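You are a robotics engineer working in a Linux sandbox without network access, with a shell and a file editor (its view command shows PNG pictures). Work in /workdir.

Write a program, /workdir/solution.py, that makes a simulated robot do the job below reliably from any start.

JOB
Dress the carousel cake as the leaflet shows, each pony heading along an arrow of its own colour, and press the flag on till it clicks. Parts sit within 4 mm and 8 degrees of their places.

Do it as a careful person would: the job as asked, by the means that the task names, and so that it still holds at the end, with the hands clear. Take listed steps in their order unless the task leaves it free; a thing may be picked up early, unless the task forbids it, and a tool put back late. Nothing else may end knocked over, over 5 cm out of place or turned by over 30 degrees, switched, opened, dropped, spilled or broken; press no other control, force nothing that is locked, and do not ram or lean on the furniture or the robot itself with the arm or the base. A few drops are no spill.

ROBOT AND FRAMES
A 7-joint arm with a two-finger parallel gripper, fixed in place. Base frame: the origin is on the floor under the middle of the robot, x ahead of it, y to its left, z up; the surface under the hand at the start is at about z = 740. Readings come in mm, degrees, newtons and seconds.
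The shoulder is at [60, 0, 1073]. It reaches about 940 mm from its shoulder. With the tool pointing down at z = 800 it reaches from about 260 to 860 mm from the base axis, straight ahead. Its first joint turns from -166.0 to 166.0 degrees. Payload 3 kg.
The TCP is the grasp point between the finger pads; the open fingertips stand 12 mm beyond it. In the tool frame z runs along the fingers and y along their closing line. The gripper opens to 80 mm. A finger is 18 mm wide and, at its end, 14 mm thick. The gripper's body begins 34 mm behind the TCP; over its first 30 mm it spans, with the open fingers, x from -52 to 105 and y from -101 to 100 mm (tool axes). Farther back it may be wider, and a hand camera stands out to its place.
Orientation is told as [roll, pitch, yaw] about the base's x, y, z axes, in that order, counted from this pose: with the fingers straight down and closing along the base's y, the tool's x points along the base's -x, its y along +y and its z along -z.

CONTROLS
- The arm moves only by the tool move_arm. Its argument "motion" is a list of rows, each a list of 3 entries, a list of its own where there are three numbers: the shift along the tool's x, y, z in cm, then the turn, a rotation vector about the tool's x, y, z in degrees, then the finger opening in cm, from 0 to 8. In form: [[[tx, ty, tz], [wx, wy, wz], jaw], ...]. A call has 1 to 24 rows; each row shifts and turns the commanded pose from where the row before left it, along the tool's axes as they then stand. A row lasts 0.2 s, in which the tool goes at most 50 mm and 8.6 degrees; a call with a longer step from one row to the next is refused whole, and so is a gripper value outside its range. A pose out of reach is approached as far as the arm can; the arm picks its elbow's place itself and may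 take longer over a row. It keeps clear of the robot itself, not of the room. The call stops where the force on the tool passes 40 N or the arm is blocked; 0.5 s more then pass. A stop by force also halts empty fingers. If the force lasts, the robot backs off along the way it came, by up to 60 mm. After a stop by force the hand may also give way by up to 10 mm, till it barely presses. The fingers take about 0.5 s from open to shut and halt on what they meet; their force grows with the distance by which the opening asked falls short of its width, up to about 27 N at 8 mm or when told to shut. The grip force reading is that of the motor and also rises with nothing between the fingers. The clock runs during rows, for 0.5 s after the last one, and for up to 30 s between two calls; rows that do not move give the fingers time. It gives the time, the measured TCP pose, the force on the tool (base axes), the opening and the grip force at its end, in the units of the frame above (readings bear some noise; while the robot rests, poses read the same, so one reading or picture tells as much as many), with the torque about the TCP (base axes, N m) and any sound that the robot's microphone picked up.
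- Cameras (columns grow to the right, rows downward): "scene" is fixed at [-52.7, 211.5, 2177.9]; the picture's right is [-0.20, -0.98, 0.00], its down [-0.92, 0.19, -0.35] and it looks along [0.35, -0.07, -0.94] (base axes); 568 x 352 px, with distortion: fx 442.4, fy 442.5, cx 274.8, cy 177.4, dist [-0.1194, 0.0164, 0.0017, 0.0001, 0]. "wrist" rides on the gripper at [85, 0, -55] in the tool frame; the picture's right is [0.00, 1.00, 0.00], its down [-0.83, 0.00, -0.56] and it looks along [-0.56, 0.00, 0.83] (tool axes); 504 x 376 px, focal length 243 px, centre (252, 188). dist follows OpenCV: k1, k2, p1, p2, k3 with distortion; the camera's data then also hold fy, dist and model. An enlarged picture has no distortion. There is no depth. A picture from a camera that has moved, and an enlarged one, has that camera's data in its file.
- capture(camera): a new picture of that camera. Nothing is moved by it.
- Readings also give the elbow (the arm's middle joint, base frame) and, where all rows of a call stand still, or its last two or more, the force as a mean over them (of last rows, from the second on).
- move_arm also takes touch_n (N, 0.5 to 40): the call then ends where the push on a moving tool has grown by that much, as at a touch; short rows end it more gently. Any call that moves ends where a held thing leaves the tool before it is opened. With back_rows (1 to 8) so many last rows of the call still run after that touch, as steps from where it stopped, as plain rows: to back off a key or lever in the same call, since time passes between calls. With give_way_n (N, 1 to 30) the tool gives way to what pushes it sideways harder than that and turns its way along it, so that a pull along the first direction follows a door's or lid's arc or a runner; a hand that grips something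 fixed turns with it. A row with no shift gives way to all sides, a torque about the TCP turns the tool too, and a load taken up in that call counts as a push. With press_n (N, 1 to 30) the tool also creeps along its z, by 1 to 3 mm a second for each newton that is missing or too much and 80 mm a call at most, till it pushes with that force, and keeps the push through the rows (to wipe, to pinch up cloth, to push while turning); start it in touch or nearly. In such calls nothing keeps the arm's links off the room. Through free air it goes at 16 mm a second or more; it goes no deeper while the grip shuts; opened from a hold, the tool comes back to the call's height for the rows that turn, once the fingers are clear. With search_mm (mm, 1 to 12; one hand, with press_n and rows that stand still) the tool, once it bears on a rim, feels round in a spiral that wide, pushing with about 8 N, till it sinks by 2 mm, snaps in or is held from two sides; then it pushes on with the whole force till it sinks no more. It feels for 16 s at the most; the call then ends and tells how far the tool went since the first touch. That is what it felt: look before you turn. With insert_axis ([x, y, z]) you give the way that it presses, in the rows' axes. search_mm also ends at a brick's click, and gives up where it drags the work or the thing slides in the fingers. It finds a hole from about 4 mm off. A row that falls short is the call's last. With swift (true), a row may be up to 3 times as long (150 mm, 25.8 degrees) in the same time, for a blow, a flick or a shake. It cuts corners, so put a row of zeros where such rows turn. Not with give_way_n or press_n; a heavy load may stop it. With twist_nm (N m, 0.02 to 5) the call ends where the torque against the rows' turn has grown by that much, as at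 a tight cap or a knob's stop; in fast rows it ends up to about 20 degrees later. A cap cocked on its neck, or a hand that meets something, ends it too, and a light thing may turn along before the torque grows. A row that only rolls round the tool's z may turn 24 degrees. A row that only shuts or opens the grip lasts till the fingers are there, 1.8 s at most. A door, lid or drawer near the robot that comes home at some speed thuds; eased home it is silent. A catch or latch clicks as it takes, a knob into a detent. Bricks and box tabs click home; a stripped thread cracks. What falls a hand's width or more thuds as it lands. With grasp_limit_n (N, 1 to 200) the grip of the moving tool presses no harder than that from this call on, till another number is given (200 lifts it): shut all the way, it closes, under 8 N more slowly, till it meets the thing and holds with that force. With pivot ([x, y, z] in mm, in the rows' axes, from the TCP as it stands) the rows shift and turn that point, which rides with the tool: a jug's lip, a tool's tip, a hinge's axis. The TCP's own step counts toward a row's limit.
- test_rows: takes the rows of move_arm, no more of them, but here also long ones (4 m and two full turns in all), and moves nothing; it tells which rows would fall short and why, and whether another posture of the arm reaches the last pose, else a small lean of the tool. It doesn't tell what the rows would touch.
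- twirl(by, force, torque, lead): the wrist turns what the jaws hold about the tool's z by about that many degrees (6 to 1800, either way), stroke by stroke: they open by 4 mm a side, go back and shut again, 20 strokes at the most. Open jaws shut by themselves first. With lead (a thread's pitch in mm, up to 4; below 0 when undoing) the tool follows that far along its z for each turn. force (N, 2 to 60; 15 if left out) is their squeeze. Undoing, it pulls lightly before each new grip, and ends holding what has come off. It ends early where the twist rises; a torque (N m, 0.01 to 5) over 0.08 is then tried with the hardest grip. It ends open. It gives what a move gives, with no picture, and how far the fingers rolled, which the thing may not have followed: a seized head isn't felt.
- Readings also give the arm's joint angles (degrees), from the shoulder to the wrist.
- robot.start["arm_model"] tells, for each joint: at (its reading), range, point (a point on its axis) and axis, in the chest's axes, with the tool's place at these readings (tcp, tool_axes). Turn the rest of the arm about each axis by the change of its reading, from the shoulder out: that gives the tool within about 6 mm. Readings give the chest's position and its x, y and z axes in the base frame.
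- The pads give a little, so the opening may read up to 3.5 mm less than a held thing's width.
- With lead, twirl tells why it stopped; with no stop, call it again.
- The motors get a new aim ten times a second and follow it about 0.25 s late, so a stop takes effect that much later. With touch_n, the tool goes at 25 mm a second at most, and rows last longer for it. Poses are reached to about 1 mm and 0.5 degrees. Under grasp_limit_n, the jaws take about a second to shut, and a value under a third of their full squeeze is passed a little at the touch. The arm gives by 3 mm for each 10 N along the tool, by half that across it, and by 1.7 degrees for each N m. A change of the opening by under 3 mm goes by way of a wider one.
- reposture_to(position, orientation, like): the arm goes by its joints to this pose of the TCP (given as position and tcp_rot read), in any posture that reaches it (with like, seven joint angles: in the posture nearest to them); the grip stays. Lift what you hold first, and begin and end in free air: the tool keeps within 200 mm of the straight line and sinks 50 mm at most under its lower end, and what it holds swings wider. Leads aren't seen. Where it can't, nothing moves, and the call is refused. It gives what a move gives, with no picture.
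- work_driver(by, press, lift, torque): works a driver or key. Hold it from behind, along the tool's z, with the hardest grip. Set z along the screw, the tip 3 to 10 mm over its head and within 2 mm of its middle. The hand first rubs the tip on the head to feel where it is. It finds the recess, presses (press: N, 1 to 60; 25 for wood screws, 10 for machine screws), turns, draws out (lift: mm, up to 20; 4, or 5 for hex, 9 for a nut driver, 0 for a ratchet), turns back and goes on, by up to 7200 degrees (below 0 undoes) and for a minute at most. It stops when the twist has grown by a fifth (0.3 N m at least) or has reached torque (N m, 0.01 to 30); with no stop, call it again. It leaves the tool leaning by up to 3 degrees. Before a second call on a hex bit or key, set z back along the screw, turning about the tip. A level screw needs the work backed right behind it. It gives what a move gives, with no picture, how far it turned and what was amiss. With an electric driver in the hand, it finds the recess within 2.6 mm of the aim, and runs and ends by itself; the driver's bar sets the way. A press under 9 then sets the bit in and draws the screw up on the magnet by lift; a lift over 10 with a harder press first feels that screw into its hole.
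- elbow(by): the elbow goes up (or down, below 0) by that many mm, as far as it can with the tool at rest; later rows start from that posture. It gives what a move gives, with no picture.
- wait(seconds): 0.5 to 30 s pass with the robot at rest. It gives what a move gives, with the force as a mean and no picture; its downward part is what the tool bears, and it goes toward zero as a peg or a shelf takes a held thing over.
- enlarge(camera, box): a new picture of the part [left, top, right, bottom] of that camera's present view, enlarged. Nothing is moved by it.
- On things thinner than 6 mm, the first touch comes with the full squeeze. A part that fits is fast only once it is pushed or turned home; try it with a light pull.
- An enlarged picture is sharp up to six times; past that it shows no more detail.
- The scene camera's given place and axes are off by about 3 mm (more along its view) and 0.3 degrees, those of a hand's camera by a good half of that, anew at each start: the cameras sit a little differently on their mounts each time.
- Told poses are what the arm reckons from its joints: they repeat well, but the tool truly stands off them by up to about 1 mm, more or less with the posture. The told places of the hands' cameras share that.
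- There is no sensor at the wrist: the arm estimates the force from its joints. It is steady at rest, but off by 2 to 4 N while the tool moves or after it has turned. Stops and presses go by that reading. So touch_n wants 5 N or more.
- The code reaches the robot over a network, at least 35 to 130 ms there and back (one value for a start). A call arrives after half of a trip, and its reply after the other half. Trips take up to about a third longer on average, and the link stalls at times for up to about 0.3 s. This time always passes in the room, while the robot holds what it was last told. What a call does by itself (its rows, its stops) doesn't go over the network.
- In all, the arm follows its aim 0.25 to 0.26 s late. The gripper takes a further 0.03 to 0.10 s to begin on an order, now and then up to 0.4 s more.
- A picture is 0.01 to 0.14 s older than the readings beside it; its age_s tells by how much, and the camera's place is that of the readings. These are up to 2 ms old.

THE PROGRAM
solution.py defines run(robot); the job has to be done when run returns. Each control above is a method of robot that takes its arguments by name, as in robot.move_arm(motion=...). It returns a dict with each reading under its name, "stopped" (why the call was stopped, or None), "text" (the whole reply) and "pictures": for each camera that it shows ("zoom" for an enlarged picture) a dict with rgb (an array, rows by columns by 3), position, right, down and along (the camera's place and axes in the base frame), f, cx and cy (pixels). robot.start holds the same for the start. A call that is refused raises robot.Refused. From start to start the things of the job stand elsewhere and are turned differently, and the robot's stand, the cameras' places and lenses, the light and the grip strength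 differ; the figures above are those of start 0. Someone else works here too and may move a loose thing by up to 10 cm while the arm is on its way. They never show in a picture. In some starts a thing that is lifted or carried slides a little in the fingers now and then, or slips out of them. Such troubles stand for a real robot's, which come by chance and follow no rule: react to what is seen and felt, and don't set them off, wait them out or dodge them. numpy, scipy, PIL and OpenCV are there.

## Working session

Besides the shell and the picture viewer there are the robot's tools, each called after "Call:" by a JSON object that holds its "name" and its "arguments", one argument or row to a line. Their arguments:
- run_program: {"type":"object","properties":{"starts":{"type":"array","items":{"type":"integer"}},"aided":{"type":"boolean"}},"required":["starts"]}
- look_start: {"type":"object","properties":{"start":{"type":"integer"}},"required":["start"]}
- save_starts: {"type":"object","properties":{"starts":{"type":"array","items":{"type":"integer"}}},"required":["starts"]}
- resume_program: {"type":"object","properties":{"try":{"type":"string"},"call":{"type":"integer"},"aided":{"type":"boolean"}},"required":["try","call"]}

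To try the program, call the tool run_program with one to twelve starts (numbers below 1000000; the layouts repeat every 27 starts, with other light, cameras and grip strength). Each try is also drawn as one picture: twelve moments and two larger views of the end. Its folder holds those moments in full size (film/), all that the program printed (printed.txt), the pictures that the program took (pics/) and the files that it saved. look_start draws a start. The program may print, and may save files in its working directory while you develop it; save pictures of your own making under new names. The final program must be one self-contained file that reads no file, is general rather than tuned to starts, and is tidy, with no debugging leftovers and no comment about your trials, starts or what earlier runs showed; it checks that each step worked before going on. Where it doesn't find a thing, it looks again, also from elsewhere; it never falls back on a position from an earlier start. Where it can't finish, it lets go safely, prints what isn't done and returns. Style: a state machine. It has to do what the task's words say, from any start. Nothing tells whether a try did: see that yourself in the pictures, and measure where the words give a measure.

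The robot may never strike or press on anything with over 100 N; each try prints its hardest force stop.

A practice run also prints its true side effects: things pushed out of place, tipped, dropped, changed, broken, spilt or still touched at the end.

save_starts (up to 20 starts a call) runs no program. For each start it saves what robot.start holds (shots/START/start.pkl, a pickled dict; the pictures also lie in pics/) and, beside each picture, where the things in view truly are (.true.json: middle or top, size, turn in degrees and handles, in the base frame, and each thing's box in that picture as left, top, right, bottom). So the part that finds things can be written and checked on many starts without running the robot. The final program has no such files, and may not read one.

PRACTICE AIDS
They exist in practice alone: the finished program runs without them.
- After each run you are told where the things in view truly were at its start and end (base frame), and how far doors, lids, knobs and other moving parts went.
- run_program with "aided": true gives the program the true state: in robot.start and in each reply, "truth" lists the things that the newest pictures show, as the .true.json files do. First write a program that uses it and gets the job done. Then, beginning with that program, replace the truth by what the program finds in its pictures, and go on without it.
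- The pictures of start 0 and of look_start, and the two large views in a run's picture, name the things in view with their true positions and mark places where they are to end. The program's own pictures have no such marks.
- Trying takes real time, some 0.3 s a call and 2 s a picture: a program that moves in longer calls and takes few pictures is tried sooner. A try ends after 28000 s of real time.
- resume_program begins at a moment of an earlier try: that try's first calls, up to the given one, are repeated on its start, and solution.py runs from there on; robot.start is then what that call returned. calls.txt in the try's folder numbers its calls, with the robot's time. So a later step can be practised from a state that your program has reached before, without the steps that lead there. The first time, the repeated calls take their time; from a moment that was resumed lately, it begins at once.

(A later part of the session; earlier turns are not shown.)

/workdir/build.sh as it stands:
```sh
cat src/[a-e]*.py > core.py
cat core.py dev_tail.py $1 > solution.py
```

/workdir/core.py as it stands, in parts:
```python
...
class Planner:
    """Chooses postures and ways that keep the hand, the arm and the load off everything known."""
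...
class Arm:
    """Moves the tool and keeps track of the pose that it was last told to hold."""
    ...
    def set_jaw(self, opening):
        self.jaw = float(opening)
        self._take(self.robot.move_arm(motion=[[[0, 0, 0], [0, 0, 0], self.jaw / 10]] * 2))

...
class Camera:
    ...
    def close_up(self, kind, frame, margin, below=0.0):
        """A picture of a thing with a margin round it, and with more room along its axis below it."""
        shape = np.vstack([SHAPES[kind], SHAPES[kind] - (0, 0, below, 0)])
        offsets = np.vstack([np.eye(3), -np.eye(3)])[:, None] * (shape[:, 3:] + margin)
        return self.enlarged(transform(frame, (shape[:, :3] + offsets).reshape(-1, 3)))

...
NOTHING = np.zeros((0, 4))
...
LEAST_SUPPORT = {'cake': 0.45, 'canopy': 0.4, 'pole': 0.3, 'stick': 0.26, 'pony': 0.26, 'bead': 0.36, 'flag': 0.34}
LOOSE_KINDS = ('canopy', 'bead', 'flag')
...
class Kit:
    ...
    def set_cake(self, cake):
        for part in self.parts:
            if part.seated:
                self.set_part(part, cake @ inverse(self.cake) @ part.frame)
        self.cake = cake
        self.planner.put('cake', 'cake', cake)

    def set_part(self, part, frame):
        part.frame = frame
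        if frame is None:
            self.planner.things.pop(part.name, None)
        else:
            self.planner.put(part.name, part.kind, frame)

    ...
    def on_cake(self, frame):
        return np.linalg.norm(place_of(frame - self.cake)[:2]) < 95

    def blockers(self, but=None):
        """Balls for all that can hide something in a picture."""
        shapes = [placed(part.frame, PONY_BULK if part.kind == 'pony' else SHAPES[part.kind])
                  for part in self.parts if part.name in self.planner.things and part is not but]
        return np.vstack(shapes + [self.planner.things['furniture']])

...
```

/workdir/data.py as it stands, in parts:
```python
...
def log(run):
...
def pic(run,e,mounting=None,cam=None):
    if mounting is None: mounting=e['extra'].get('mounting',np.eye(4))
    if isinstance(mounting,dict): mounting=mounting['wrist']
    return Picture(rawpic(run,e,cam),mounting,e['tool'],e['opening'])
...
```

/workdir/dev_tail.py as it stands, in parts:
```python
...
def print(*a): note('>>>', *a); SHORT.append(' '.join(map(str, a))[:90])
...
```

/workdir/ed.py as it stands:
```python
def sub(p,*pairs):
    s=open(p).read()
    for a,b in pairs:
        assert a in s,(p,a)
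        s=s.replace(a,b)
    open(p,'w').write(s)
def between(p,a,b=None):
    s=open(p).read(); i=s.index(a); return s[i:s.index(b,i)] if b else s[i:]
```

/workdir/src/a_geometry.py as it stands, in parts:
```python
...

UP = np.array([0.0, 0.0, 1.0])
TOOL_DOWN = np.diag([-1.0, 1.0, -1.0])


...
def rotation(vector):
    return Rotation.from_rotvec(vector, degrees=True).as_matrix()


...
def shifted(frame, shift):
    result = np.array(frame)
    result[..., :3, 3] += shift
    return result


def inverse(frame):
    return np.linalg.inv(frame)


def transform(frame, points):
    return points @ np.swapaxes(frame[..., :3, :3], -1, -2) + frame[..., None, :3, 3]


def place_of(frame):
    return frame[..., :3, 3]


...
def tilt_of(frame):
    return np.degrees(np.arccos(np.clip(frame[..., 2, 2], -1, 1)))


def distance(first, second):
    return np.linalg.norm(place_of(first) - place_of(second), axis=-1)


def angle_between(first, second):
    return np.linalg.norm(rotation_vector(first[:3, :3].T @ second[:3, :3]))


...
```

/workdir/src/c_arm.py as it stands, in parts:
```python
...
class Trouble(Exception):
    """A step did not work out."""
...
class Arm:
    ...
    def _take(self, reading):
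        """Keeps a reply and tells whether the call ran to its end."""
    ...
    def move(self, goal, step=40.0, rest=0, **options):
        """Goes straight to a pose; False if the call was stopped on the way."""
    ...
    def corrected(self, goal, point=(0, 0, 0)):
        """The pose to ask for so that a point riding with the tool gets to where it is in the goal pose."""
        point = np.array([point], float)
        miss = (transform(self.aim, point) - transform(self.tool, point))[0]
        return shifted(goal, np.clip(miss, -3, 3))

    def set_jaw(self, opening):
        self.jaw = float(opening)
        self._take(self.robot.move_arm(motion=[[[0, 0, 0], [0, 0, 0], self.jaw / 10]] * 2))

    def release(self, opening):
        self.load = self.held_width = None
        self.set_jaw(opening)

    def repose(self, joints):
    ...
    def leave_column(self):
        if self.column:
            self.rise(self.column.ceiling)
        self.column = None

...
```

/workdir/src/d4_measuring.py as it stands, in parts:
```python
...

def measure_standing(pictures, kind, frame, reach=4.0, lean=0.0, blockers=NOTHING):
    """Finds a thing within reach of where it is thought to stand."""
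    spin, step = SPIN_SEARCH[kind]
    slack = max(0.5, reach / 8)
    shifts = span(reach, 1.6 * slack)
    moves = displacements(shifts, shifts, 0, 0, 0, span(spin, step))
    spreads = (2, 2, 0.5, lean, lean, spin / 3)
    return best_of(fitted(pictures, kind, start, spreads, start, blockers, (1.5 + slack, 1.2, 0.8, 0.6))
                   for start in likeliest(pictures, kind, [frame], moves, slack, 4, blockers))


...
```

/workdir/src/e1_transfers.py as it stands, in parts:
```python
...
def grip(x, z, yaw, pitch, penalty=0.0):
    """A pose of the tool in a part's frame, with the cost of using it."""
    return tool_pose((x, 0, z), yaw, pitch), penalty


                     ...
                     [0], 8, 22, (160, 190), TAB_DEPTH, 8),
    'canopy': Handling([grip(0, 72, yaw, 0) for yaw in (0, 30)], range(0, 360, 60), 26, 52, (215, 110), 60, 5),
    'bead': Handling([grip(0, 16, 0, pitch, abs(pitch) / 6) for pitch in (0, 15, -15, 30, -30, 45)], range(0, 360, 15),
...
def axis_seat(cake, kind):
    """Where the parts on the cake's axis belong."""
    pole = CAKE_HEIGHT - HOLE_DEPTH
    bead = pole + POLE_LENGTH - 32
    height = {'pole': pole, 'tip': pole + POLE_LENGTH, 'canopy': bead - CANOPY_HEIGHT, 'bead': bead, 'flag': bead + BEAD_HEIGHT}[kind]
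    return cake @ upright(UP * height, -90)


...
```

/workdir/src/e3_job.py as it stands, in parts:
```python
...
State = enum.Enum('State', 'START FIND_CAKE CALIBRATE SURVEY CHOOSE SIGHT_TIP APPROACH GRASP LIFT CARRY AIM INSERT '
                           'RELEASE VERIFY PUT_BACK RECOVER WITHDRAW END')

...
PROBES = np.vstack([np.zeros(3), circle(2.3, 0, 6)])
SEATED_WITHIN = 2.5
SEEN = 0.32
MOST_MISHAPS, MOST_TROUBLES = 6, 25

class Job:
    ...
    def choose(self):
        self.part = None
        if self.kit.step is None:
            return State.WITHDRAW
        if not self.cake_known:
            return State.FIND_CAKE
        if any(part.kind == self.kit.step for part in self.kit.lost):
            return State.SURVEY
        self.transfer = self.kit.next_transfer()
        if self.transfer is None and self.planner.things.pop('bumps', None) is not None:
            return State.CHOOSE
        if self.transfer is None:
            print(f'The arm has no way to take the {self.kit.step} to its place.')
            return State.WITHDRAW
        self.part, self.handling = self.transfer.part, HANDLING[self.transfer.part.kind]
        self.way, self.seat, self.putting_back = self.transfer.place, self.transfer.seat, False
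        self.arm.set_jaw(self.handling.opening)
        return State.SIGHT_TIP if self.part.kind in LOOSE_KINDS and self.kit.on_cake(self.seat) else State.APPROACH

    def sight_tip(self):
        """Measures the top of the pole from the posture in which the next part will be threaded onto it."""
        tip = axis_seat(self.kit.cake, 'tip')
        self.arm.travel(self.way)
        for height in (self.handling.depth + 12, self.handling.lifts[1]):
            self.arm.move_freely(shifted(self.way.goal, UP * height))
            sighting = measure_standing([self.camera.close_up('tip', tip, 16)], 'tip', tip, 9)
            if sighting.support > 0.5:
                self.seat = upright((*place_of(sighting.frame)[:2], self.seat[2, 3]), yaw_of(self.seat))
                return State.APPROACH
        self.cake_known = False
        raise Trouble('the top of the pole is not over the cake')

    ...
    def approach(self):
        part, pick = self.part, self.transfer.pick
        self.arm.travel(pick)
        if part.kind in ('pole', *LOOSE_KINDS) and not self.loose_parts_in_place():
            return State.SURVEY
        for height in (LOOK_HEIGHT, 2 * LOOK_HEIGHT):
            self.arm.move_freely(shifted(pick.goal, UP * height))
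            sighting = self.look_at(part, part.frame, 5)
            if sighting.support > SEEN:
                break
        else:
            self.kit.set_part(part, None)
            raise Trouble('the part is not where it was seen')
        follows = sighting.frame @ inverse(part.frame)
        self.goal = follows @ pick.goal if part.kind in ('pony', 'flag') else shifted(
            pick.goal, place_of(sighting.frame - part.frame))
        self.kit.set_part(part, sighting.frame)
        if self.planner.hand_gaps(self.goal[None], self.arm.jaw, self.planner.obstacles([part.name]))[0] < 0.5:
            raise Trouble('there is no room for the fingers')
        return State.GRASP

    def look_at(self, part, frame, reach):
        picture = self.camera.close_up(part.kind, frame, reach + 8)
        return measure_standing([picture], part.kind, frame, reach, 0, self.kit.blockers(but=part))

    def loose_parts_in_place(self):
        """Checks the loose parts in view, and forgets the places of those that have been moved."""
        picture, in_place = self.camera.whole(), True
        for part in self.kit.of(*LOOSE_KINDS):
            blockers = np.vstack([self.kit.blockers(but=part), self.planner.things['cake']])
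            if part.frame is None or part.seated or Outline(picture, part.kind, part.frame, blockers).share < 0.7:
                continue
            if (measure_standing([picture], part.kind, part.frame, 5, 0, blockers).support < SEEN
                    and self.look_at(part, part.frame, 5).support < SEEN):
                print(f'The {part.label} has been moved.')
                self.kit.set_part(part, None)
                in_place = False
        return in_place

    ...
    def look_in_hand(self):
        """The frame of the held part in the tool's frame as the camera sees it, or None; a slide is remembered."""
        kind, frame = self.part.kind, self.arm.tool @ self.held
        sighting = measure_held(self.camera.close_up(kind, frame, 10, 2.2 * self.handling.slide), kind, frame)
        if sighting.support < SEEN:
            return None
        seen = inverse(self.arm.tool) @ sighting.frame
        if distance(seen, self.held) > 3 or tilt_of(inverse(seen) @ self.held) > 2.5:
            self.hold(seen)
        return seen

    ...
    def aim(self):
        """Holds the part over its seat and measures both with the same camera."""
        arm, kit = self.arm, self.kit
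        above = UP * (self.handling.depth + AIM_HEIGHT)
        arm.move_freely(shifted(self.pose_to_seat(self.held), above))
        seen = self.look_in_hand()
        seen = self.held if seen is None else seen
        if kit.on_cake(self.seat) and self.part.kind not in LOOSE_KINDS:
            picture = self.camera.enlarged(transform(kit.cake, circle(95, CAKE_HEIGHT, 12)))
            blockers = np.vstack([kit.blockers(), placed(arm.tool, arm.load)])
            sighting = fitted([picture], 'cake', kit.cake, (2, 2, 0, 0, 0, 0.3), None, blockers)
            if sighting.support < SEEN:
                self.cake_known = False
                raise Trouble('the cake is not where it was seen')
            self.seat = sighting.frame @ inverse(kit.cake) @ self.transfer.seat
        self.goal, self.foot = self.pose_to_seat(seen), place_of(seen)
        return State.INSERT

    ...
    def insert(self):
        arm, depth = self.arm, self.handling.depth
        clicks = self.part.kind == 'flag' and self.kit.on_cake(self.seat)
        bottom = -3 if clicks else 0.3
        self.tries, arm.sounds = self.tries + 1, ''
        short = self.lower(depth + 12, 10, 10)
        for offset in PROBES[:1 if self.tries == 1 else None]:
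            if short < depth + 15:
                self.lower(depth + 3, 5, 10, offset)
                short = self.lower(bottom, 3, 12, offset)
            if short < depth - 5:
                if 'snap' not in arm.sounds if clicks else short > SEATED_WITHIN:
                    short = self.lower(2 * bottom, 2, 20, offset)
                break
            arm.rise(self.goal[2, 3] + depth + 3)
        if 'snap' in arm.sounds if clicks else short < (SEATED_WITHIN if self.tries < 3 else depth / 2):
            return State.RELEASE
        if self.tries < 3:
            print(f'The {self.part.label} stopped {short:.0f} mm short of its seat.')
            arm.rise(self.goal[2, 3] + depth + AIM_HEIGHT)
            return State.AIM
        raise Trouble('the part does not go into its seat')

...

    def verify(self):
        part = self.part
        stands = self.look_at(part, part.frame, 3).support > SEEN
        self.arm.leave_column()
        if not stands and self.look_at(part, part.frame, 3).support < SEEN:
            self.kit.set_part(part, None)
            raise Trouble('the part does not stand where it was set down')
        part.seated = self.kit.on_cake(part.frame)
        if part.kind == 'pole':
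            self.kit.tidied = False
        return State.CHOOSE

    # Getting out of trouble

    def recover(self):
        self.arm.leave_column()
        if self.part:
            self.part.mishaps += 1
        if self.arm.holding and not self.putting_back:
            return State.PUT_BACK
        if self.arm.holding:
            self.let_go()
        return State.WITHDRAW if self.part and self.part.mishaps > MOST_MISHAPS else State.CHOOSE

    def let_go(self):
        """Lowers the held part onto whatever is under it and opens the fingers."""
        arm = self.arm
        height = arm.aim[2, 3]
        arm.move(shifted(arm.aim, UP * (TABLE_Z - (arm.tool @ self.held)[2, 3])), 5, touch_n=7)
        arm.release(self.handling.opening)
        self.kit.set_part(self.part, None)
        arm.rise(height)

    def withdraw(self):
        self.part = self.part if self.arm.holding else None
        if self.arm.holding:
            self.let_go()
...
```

```bash
cd /workdir && cat > x1.py <<'E'

def run(robot):
    pl = Planner(robot.start); arm = Arm(robot, pl); arm.jaw = 0
    def show():
        r = robot.capture(camera='wrist')
        return [(round(t['centre'][0]-415), round(t['centre'][1]-125), round(t['centre'][2]), t['tilt']) for t in r['truth'] if any(k in t['name'] for k in ('pole','canopy'))]
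    print(show())
    arm.set_jaw(52); print(arm.reading['t'], show())
    for s in (0.5,0.5,1,3,10,30):
        r = robot.wait(seconds=s); print(r['t'], show())
    arm.set_jaw(0); print(show(), arm.reading['wrist_force'])
    arm.set_jaw(52); print(show())
    r = robot.wait(seconds=3); print(show())
E
cat core.py x1.py > solution.py
```

```text
(no output)
```

Call:
{"name": "resume_program", "arguments": {
  "try": "015_start0",
  "call": 379,
  "aided": true
}}

```text
start 0: the program ran to its end; ended at 680 s after 21 calls; force stops 0; side effects: none; picture: runs/019_start0/film.png
truly, at the start (base frame, mm): iced cake middle [415.0, 125.0, 791.0], turned -90.0 degrees; pink pony biscuit middle [330.0, 510.0, 782.0], turned -90.0 degrees; blue pony biscuit middle [410.0, 423.0, 782.0], turned -90.0 degrees; yellow pony biscuit middle [490.0, 510.0, 782.0], turned 90.0 degrees; pink pony biscuit middle [490.0, 423.0, 782.0], turned 90.0 degrees; blue pony biscuit middle [410.0, 510.0, 782.0], turned -90.0 degrees; yellow pony biscuit middle [330.0, 423.0, 782.0], turned -90.0 degrees; candy stick middle [330.0, 350.0, 819.0], turned -90.0 degrees; candy stick middle [410.0, 350.0, 819.0], turned -90.0 degrees; candy stick middle [490.0, 350.0, 819.0], turned -90.0 degrees; candy stick middle [330.0, 295.0, 819.0], turned -90.0 degrees; candy stick middle [410.0, 295.0, 819.0], turned -90.0 degrees; candy stick middle [490.0, 295.0, 819.0], turned -90.0 degrees; centre pole middle [502.0, -57.0, 863.0], turned -90.0 degrees; striped canopy middle [419.0, -235.0, 788.0], turned 76.0 degrees; wooden bead middle [404.0, -85.0, 762.0], turned 99.0 degrees
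truly, at the end (base frame, mm): iced cake middle [415.0, 125.0, 791.0], turned -90.0 degrees; centre pole middle [419.0, 125.0, 915.0], turned -90.0 degrees; striped canopy middle [421.0, 125.0, 958.0], turned 150.0 degrees; cake parts board middle [412.0, 125.0, 758.0], turned -90.0 degrees; carousel leaflet middle [665.0, -185.0, 873.0], turned -90.0 degrees
[(0, 0, 915, 0), (1, 0, 958, 0)]
625.0 [(4, 0, 915, 2), (6, 0, 958, 2)]
626.1 [(4, 0, 915, 2), (6, 0, 958, 2)]
627.2 [(4, 0, 915, 2), (6, 0, 958, 2)]
628.8 [(4, 0, 915, 2), (6, 0, 958, 2)]
632.4 [(4, 0, 915, 2), (6, 0, 958, 2)]
643.0 [(4, 0, 915, 2), (6, 0, 958, 2)]
673.7 [(4, 0, 915, 2), (6, 0, 958, 2)]
[(0, 0, 915, 0), (1, 0, 958, 0)] [-1.2, 0.9, -0.8]
[(4, 0, 915, 2), (6, 0, 958, 2)]
[(4, 0, 915, 2), (6, 0, 958, 2)]
```

```bash
cd /workdir && cat > x1.py <<'E'

def run(robot):
    pl = Planner(robot.start); arm = Arm(robot, pl); arm.jaw = 0
    def show():
        r = robot.capture(camera='wrist')
        return [(round(t['centre'][0]-415), round(t['centre'][1]-125), round(t['centre'][2]), t['tilt']) for t in r['truth'] if any(k in t['name'] for k in ('canopy',))]
    Z=[0,0,0]
    def jaws(*o, **k):
        return robot.move_arm(motion=[[Z,Z,x/10] for x in o], **k)
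    for o in [(52,),(29,),(33,),(38,),(44,),(29,52),(29,29,52),(28,32,36,40,44,48,52),(52,),(70,)]:
        r=jaws(*o); print(o, r['position'], show()); jaws(0,0)
    for lim in (8,3):
        jaws(0,0,0,grasp_limit_n=lim); a=show(); r=jaws(52); print('lim',lim,a,show()); jaws(0,0,grasp_limit_n=200)
    for dz in (0.5,0.5,0.5,0.5,1,1):
        jaws(29); jaws(52); robot.move_arm(motion=[[[0,0,-dz/10],Z,5.2]]); jaws(0,0); r=jaws(52); print(r['position'], show()); jaws(0,0)
E
cat core.py x1.py > solution.py
```

```text
(no output)
```

Call:
{"name": "resume_program", "arguments": {
  "try": "015_start0",
  "call": 379,
  "aided": true
}}

```text
start 0: the program ran to its end; ended at 692 s after 82 calls; force stops 0; side effects: carousel canopy is still touched; picture: runs/020_start0/film.png
truly, at the start (base frame, mm): iced cake middle [415.0, 125.0, 791.0], turned -90.0 degrees; pink pony biscuit middle [330.0, 510.0, 782.0], turned -90.0 degrees; blue pony biscuit middle [410.0, 423.0, 782.0], turned -90.0 degrees; yellow pony biscuit middle [490.0, 510.0, 782.0], turned 90.0 degrees; pink pony biscuit middle [490.0, 423.0, 782.0], turned 90.0 degrees; blue pony biscuit middle [410.0, 510.0, 782.0], turned -90.0 degrees; yellow pony biscuit middle [330.0, 423.0, 782.0], turned -90.0 degrees; candy stick middle [330.0, 350.0, 819.0], turned -90.0 degrees; candy stick middle [410.0, 350.0, 819.0], turned -90.0 degrees; candy stick middle [490.0, 350.0, 819.0], turned -90.0 degrees; candy stick middle [330.0, 295.0, 819.0], turned -90.0 degrees; candy stick middle [410.0, 295.0, 819.0], turned -90.0 degrees; candy stick middle [490.0, 295.0, 819.0], turned -90.0 degrees; centre pole middle [502.0, -57.0, 863.0], turned -90.0 degrees; striped canopy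 middle [419.0, -235.0, 788.0], turned 76.0 degrees; wooden bead middle [404.0, -85.0, 762.0], turned 99.0 degrees
truly, at the end (base frame, mm): iced cake middle [415.0, 125.0, 791.0], turned -90.0 degrees; centre pole middle [415.0, 125.0, 915.0], turned -89.0 degrees; striped canopy middle [416.0, 125.0, 958.0], turned 151.0 degrees; cake parts board middle [412.0, 125.0, 758.0], turned -90.0 degrees; carousel leaflet middle [665.0, -185.0, 873.0], turned -90.0 degrees
(52,) [415.1, 124.4, 993.5] [(6, 0, 958, 2)]
(29,) [415.1, 124.4, 993.6] [(0, 0, 958, 0)]
(33,) [415.1, 124.4, 993.6] [(-1, 0, 958, 0)]
(38,) [415.1, 124.4, 993.6] [(0, 0, 958, 0)]
(44,) [415.1, 124.4, 993.6] [(0, 0, 958, 0)]
(29, 52) [415.1, 124.4, 993.6] [(-1, 0, 958, 0)]
(29, 29, 52) [415.1, 124.4, 993.6] [(0, 0, 958, 0)]
(28, 32, 36, 40, 44, 48, 52) [415.1, 124.4, 993.6] [(0, 0, 958, 0)]
(52,) [415.1, 124.4, 993.6] [(0, 0, 958, 0)]
(70,) [415.1, 124.4, 993.6] [(0, 0, 958, 0)]
lim 8 [(1, 0, 958, 0)] [(-1, 0, 958, 0)]
lim 3 [(1, 0, 958, 1)] [(0, 0, 958, 0)]
[415.5, 124.3, 993.6] [(5, 0, 958, 2)]
[415.3, 124.4, 994.4] [(0, 0, 958, 0)]
[415.3, 124.4, 994.5] [(0, 0, 958, 0)]
[415.2, 124.4, 995.3] [(0, 0, 958, 0)]
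[415.4, 124.4, 996.3] [(0, 0, 958, 0)]
[415.3, 124.5, 997.5] [(0, 0, 958, 0)]
```

```bash
cd /workdir
. ./env.sh && python - <<'E'
from ed import *
sub('src/c_arm.py',
("""    def set_jaw(self, opening):
        self.jaw = float(opening)
        self._take(self.robot.move_arm(motion=[[[0, 0, 0], [0, 0, 0], self.jaw / 10]] * 2))

    def release(self, opening):
        self.load = self.held_width = None
        self.set_jaw(opening)
""","""    def set_jaw(self, *openings):
        self.jaw = float(openings[-1])
        self._take(self.robot.move_arm(motion=[[[0, 0, 0], [0, 0, 0], float(width) / 10]
                                               for width in (*openings, self.jaw)]))

    def release(self, opening):
        \"\"\"Lets go in two stages, so that the part is not jolted.\"\"\"
        self.load = self.held_width = None
        self.set_jaw(min(self.opening + 5, opening), opening)
"""))
sub('src/e1_transfers.py',("grip(0, 72, yaw, 0)","grip(0, 73.5, yaw, 0)"))
sub('src/d4_measuring.py',
("""def measure_standing(pictures, kind, frame, reach=4.0, lean=0.0, blockers=NOTHING):
    \"\"\"Finds a thing within reach of where it is thought to stand.\"\"\"
""","""def measure_standing(pictures, kind, frame, reach, blockers=NOTHING, stilt=np.inf):
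    \"\"\"Finds a thing within reach of where it is thought to stand; on a stilt of some length it leans as it shifts.\"\"\"
"""),
("""    spreads = (2, 2, 0.5, lean, lean, spin / 3)
""","""    moves[:, :3, :3] = rotation(np.degrees(np.cross(UP, place_of(moves)) / stilt)) @ moves[:, :3, :3]
    lean = np.degrees(2 / stilt)
    spreads = (2, 2, 0.5, lean, lean, spin / 3)
"""))
sub('src/e3_job.py',
("'RELEASE VERIFY PUT_BACK","'RELEASE VERIFY STRAIGHTEN PUT_BACK"),
("SEATED_WITHIN = 2.5\n","SEATED_WITHIN = 2.5\nUPRIGHT_WITHIN = 3.0\n"),
("""            sighting = measure_standing([self.camera.close_up('tip', tip, 16)], 'tip', tip, 9)
            if sighting.support > 0.5:
""","""            sighting = measure_standing([self.camera.close_up('tip', tip, 18)], 'tip', tip, 11)
            if sighting.support > 0.5:
                if self.part.kind == 'canopy':
                    self.kit.set_cake(shifted(self.kit.cake, place_of(sighting.frame - tip) * LEVEL))
"""),
("""    def look_at(self, part, frame, reach):
        picture = self.camera.close_up(part.kind, frame, reach + 8)
        return measure_standing([picture], part.kind, frame, reach, 0, self.kit.blockers(but=part))
""","""    def look_at(self, part, reach=5, stilt=np.inf):
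        picture = self.camera.close_up(part.kind, part.frame, reach + 8)
        return measure_standing([picture], part.kind, part.frame, reach, self.kit.blockers(but=part), stilt)
"""),
("sighting = self.look_at(part, part.frame, 5)","sighting = self.look_at(part)"),
("""part.frame, 5, 0, blockers).support < SEEN
                    and self.look_at(part, part.frame, 5).support""","""part.frame, 5, blockers).support < SEEN
                    and self.look_at(part).support"""),
("tilt_of(inverse(seen) @ self.held) > 2.5","angle_between(seen, self.held) > 2.5"),
("return State.SIGHT_TIP if self.part.kind in LOOSE_KINDS and self.kit.on_cake(self.seat) else State.APPROACH\n",
"""return State.SIGHT_TIP if self.threading else State.APPROACH

    @property
    def threading(self):
        \"\"\"Whether the part in hand is to go onto the pole.\"\"\"
        return self.part.kind in LOOSE_KINDS and self.kit.on_cake(self.seat)
"""),
("if kit.on_cake(self.seat) and self.part.kind not in LOOSE_KINDS:","if kit.on_cake(self.seat) and not self.threading:"),
("clicks = self.part.kind == 'flag' and self.kit.on_cake(self.seat)","clicks = self.part.kind == 'flag' and self.threading"),
(between('src/e3_job.py',"    def verify(self):","    # Getting out of trouble"),
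'''    def verify(self):
        part = self.part
        reach, stilt = 3, np.inf
        if self.threading:
            reach, stilt = 9, distance(part.frame, axis_seat(self.kit.cake, 'pole'))
        sighting = self.look_at(part, reach, stilt)
        if sighting.support < SEEN:
            self.arm.leave_column()
            sighting = self.look_at(part, reach + 2, stilt)
        if sighting.support < LEAST_SUPPORT['pony']:
            self.kit.set_part(part, None)
            raise Trouble('the part does not stand where it was set down')
        part.seated = self.kit.on_cake(part.frame)
        if part.kind == 'pole':
            self.kit.tidied = False
        self.goal = shifted(self.goal, place_of(sighting.frame @ inverse(self.held) - self.goal) * LEVEL)
        if self.threading and np.linalg.norm(place_of(self.goal - self.kit.cake) * LEVEL) > UPRIGHT_WITHIN:
            print(f'The pole leans under the {part.label}.')
            if self.tries < 5:
                return State.STRAIGHTEN
        self.arm.leave_column()
        return State.CHOOSE

    def straighten(self):
        """Grips the uppermost part again and draws the pole, which has play in its hole, back onto the cake's axis."""
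        arm, cake = self.arm, self.kit.cake
        self.tries, arm.column = self.tries + 1, self.way
        for height, step in ((14, 20), (0, 5)):
            if not arm.move(arm.corrected(shifted(self.goal, UP * height)), step, touch_n=10):
                raise Trouble('the fingers met something')
        arm.set_jaw(0)
        self.seat, self.goal = (shifted(frame, place_of(cake - frame) * LEVEL) for frame in (self.seat, self.goal))
        arm.move(arm.corrected(self.goal), 2, touch_n=10)
        return State.RELEASE

'''))
sub('src/a_geometry.py',("UP = np.array([0.0, 0.0, 1.0])\n","UP = np.array([0.0, 0.0, 1.0])\nLEVEL = np.array([1.0, 1.0, 0.0])\n"))
E
sh build.sh; python - <<'E'
from data import *
r='runs/015_start0'; L=log(r)
for n in (382,384):
    e=[x for x in L if x['n']==n][0]; p=pic(r,e); f=e['extra']['frame']
    s=measure_standing([p],'canopy',f,9,NOTHING,118); print(s.support, place_of(s.frame), tilt_of(s.frame), transform(s.frame,UP[None]*72), transform(s.frame,UP[None]*36))
r='runs/015_start5'; L=log(r)
import time
for n,k,st in ((393,'canopy',118),(420,'bead',190),(449,'flag',210)):
    e=[x for x in L if x['n']==n][0]; p=pic(r,e); f=e['extra']['frame']; t=time.time()
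    s=measure_standing([p],k,f,9,NOTHING,st); print(s.support, place_of(s.frame-f), tilt_of(s.frame), time.time()-t)
E
cat off5.py | head -60; ls shots/0 shots/0/pics
```

```text
0.8634164651025222 [418.5162286  124.67608555 921.74156638] 2.3730249237526957 [[421.49512034 124.55933897 993.67982167]] [[420.00567447 124.61771226 957.71069403]]
0.852658947810186 [418.23331938 124.75804525 921.71678535] 2.361487878937465 [[421.19705001 124.62549862 993.65563947]] [[419.7151847  124.69177193 957.68621241]]
0.810912159364351 [-0.84248896  0.35305198 -0.02463207] 0.47210528247421474 0.23217463493347168
0.8035585309915984 [-0.0798334   0.12355554 -0.18269686] 0.17348482746149566 0.15582680702209473
0.42576251757561234 [0.02059815 0.32487441 0.16621724] 0.2890543734822128 0.21357083320617676
from off1 import *
import sys
for s in map(int,sys.argv[1:]):
    t0=time.time()
    pl,cake,P,psi=world(s)
    parts=[Part(k,''.join(c for c in k if c.isalpha()),f,n.split()[0]) for k,(f,n) in P.items()]
    K=pl.kinematics; q=np.array(shot(s)[0]['joint angles']); q=K.solve(shifted(K.tool(q),UP*100),q[None])[0][0]
    out=[]
    of=lambda k:[p for p in parts if p.kind==k]
    def do(t):
        global q
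        if t is None: out.append('NONE'); return
        p=t.part; h=HANDLING[p.kind]
        r1=pl.route(q,t.pick.hover,h.opening,None); del pl.things[p.name]
        r2=pl.route(t.pick.hover,t.place.hover,h.width,placed(inverse(t.grip),SHAPES[p.kind]))
        q=t.place.hover; p.frame=t.seat; pl.put(p.name,p.kind,t.seat)
        ob=pl.obstacles([p.name])
        out.append('%s:%.0f/%s%s tilt%.0f hand %.0f arm %.0f J%s'%(p.kind[:2],t.cost,r1 and len(r1),r2 and len(r2),180-tilt_of(t.grip),pl.hand_gaps(t.pick.tools,h.opening,ob).min(),pl.arm_gaps(t.pick.joints,ob).min(),np.round(t.pick.joints[0]).astype(int)))
    pl.put('stand','stand',of('pole')[0].frame)
    pole=of('pole')[0].name
    pl.put(pole,'pole',axis_seat(cake,'pole'))
    for i,p in enumerate(of('pony')): pl.put(p.name,'pony',pony_seat(cake,i))
    for i,p in enumerate(of('stick')): pl.put(p.name,'stick',stick_seat(cake,i))
    do(best_transfer(pl,of('canopy')[0],spun(axis_seat(cake,'canopy'),range(0,360,60)),ignore=[pole]))
    do(best_transfer(pl,of('bead')[0],spun(axis_seat(cake,'bead'),ALL_ROUND)))
    print(s,' '.join(out),'%.0fs'%(time.time()-t0),flush=True)
shots/0:
pics
start.pkl

shots/0/pics:
000_scene.json
000_scene.png
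000_scene.true.json
000_wrist.json
000_wrist.png
000_wrist.true.json
```

```bash
cd /workdir && cat off1.py | head -50; cat shots/0/pics/000_scene.true.json | tr -d ' \n' | cut -c1-900; ls shots | wc -l
```

```text
from core import *
from dev import shot
import time,sys
def world(s):
    d,T,c,psi=shot(s)
    pl=Planner(d); pl.board=upright(c+heading(psi)*-3+UP*752,psi); pl.things['leaflet']=furniture(pl.board)
    cake=upright(c+UP*752,psi); pl.put('cake','cake',cake); P={}
    for i,t in enumerate(T):
        k=[k for k in ('pony','stick','pole','canopy','bead') if k in t['name']]
        if k:
            f=upright([t['centre'][0],t['centre'][1],t['foot_top_z'][0]],t['yaw']); pl.put(f'{k[0]}{i}',k[0],f); P[f'{k[0]}{i}']=(f,t['name'])
    return pl,cake,P,psi
if __name__=='__main__':
  grips=[(x,z,y,p) for x,z,y in ((-16,42,180),(15,47,0)) for p in (24,30,36)]
  G=[tool_pose((x,0,z),y,p) for x,z,y,p in grips]
  for s in range(27):
    t0=time.time()
    pl,cake,P,psi=world(s)
    pole=[k for k in P if 'pole' in k][0]; pl.put(pole,'pole',shifted(cake,UP*52))
    pon=[k for k in P if 'pony' in k]; line=''
    for k in pon:
        A=pl.approaches([P[k][0]@g for g in G],160,22,ignore=pon); c={a.index:a.cost for a in A}
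        line+=' '.join('%2.0f'%c[i] if i in c else ' -' for i in range(len(G)))+'|'
    line+='|'
    for k in range(6):
        f=cake@upright(heading(60.*k)*70+UP*64,60*k+90)
        A=pl.approaches([f@g for g in G],220,18,ignore=pon); c={a.index:a.cost for a in A}
        line+=' '.join('%2.0f'%c[i] if i in c else ' -' for i in range(len(G)))+'|'
    print('%2d'%s,line,'%.0f'%(time.time()-t0))
{"time_s":0.0,"things":[{"name":"icedcake","centre":[415.0,125.0,791.0],"size":[230.0,230.0,78.0],"yaw":-90.0,"tilt":0,"foot_top_z":[752.0,830.0],"box":[240,177,308,227]},{"name":"pinkponybiscuit","centre":[330.0,510.0,782.0],"size":[50.0,8.0,60.0],"yaw":-90.0,"tilt":0,"foot_top_z":[752.0,812.0],"box":[155,234,170,243]},{"name":"blueponybiscuit","centre":[410.0,423.0,782.0],"size":[50.0,8.0,60.0],"yaw":-90.0,"tilt":0,"foot_top_z":[752.0,812.0],"box":[178,206,192,214]},{"name":"yellowponybiscuit","centre":[490.0,510.0,782.0],"size":[50.0,8.0,60.0],"yaw":90.0,"tilt":0,"foot_top_z":[752.0,812.0],"box":[149,190,165,197]},{"name":"pinkponybiscuit","centre":[490.0,423.0,782.0],"size":[50.0,8.0,60.0],"yaw":90.0,"tilt":0,"foot_top_z":[752.0,812.0],"box":[175,185,191,192]},{"name":"blueponybiscuit","centre":[410.0,510.0,782.0],"size":[50.0,8.0,60.0],"yaw":-90.0,"tilt":0,"foot_top_z":[752.0,812.0]
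30
```

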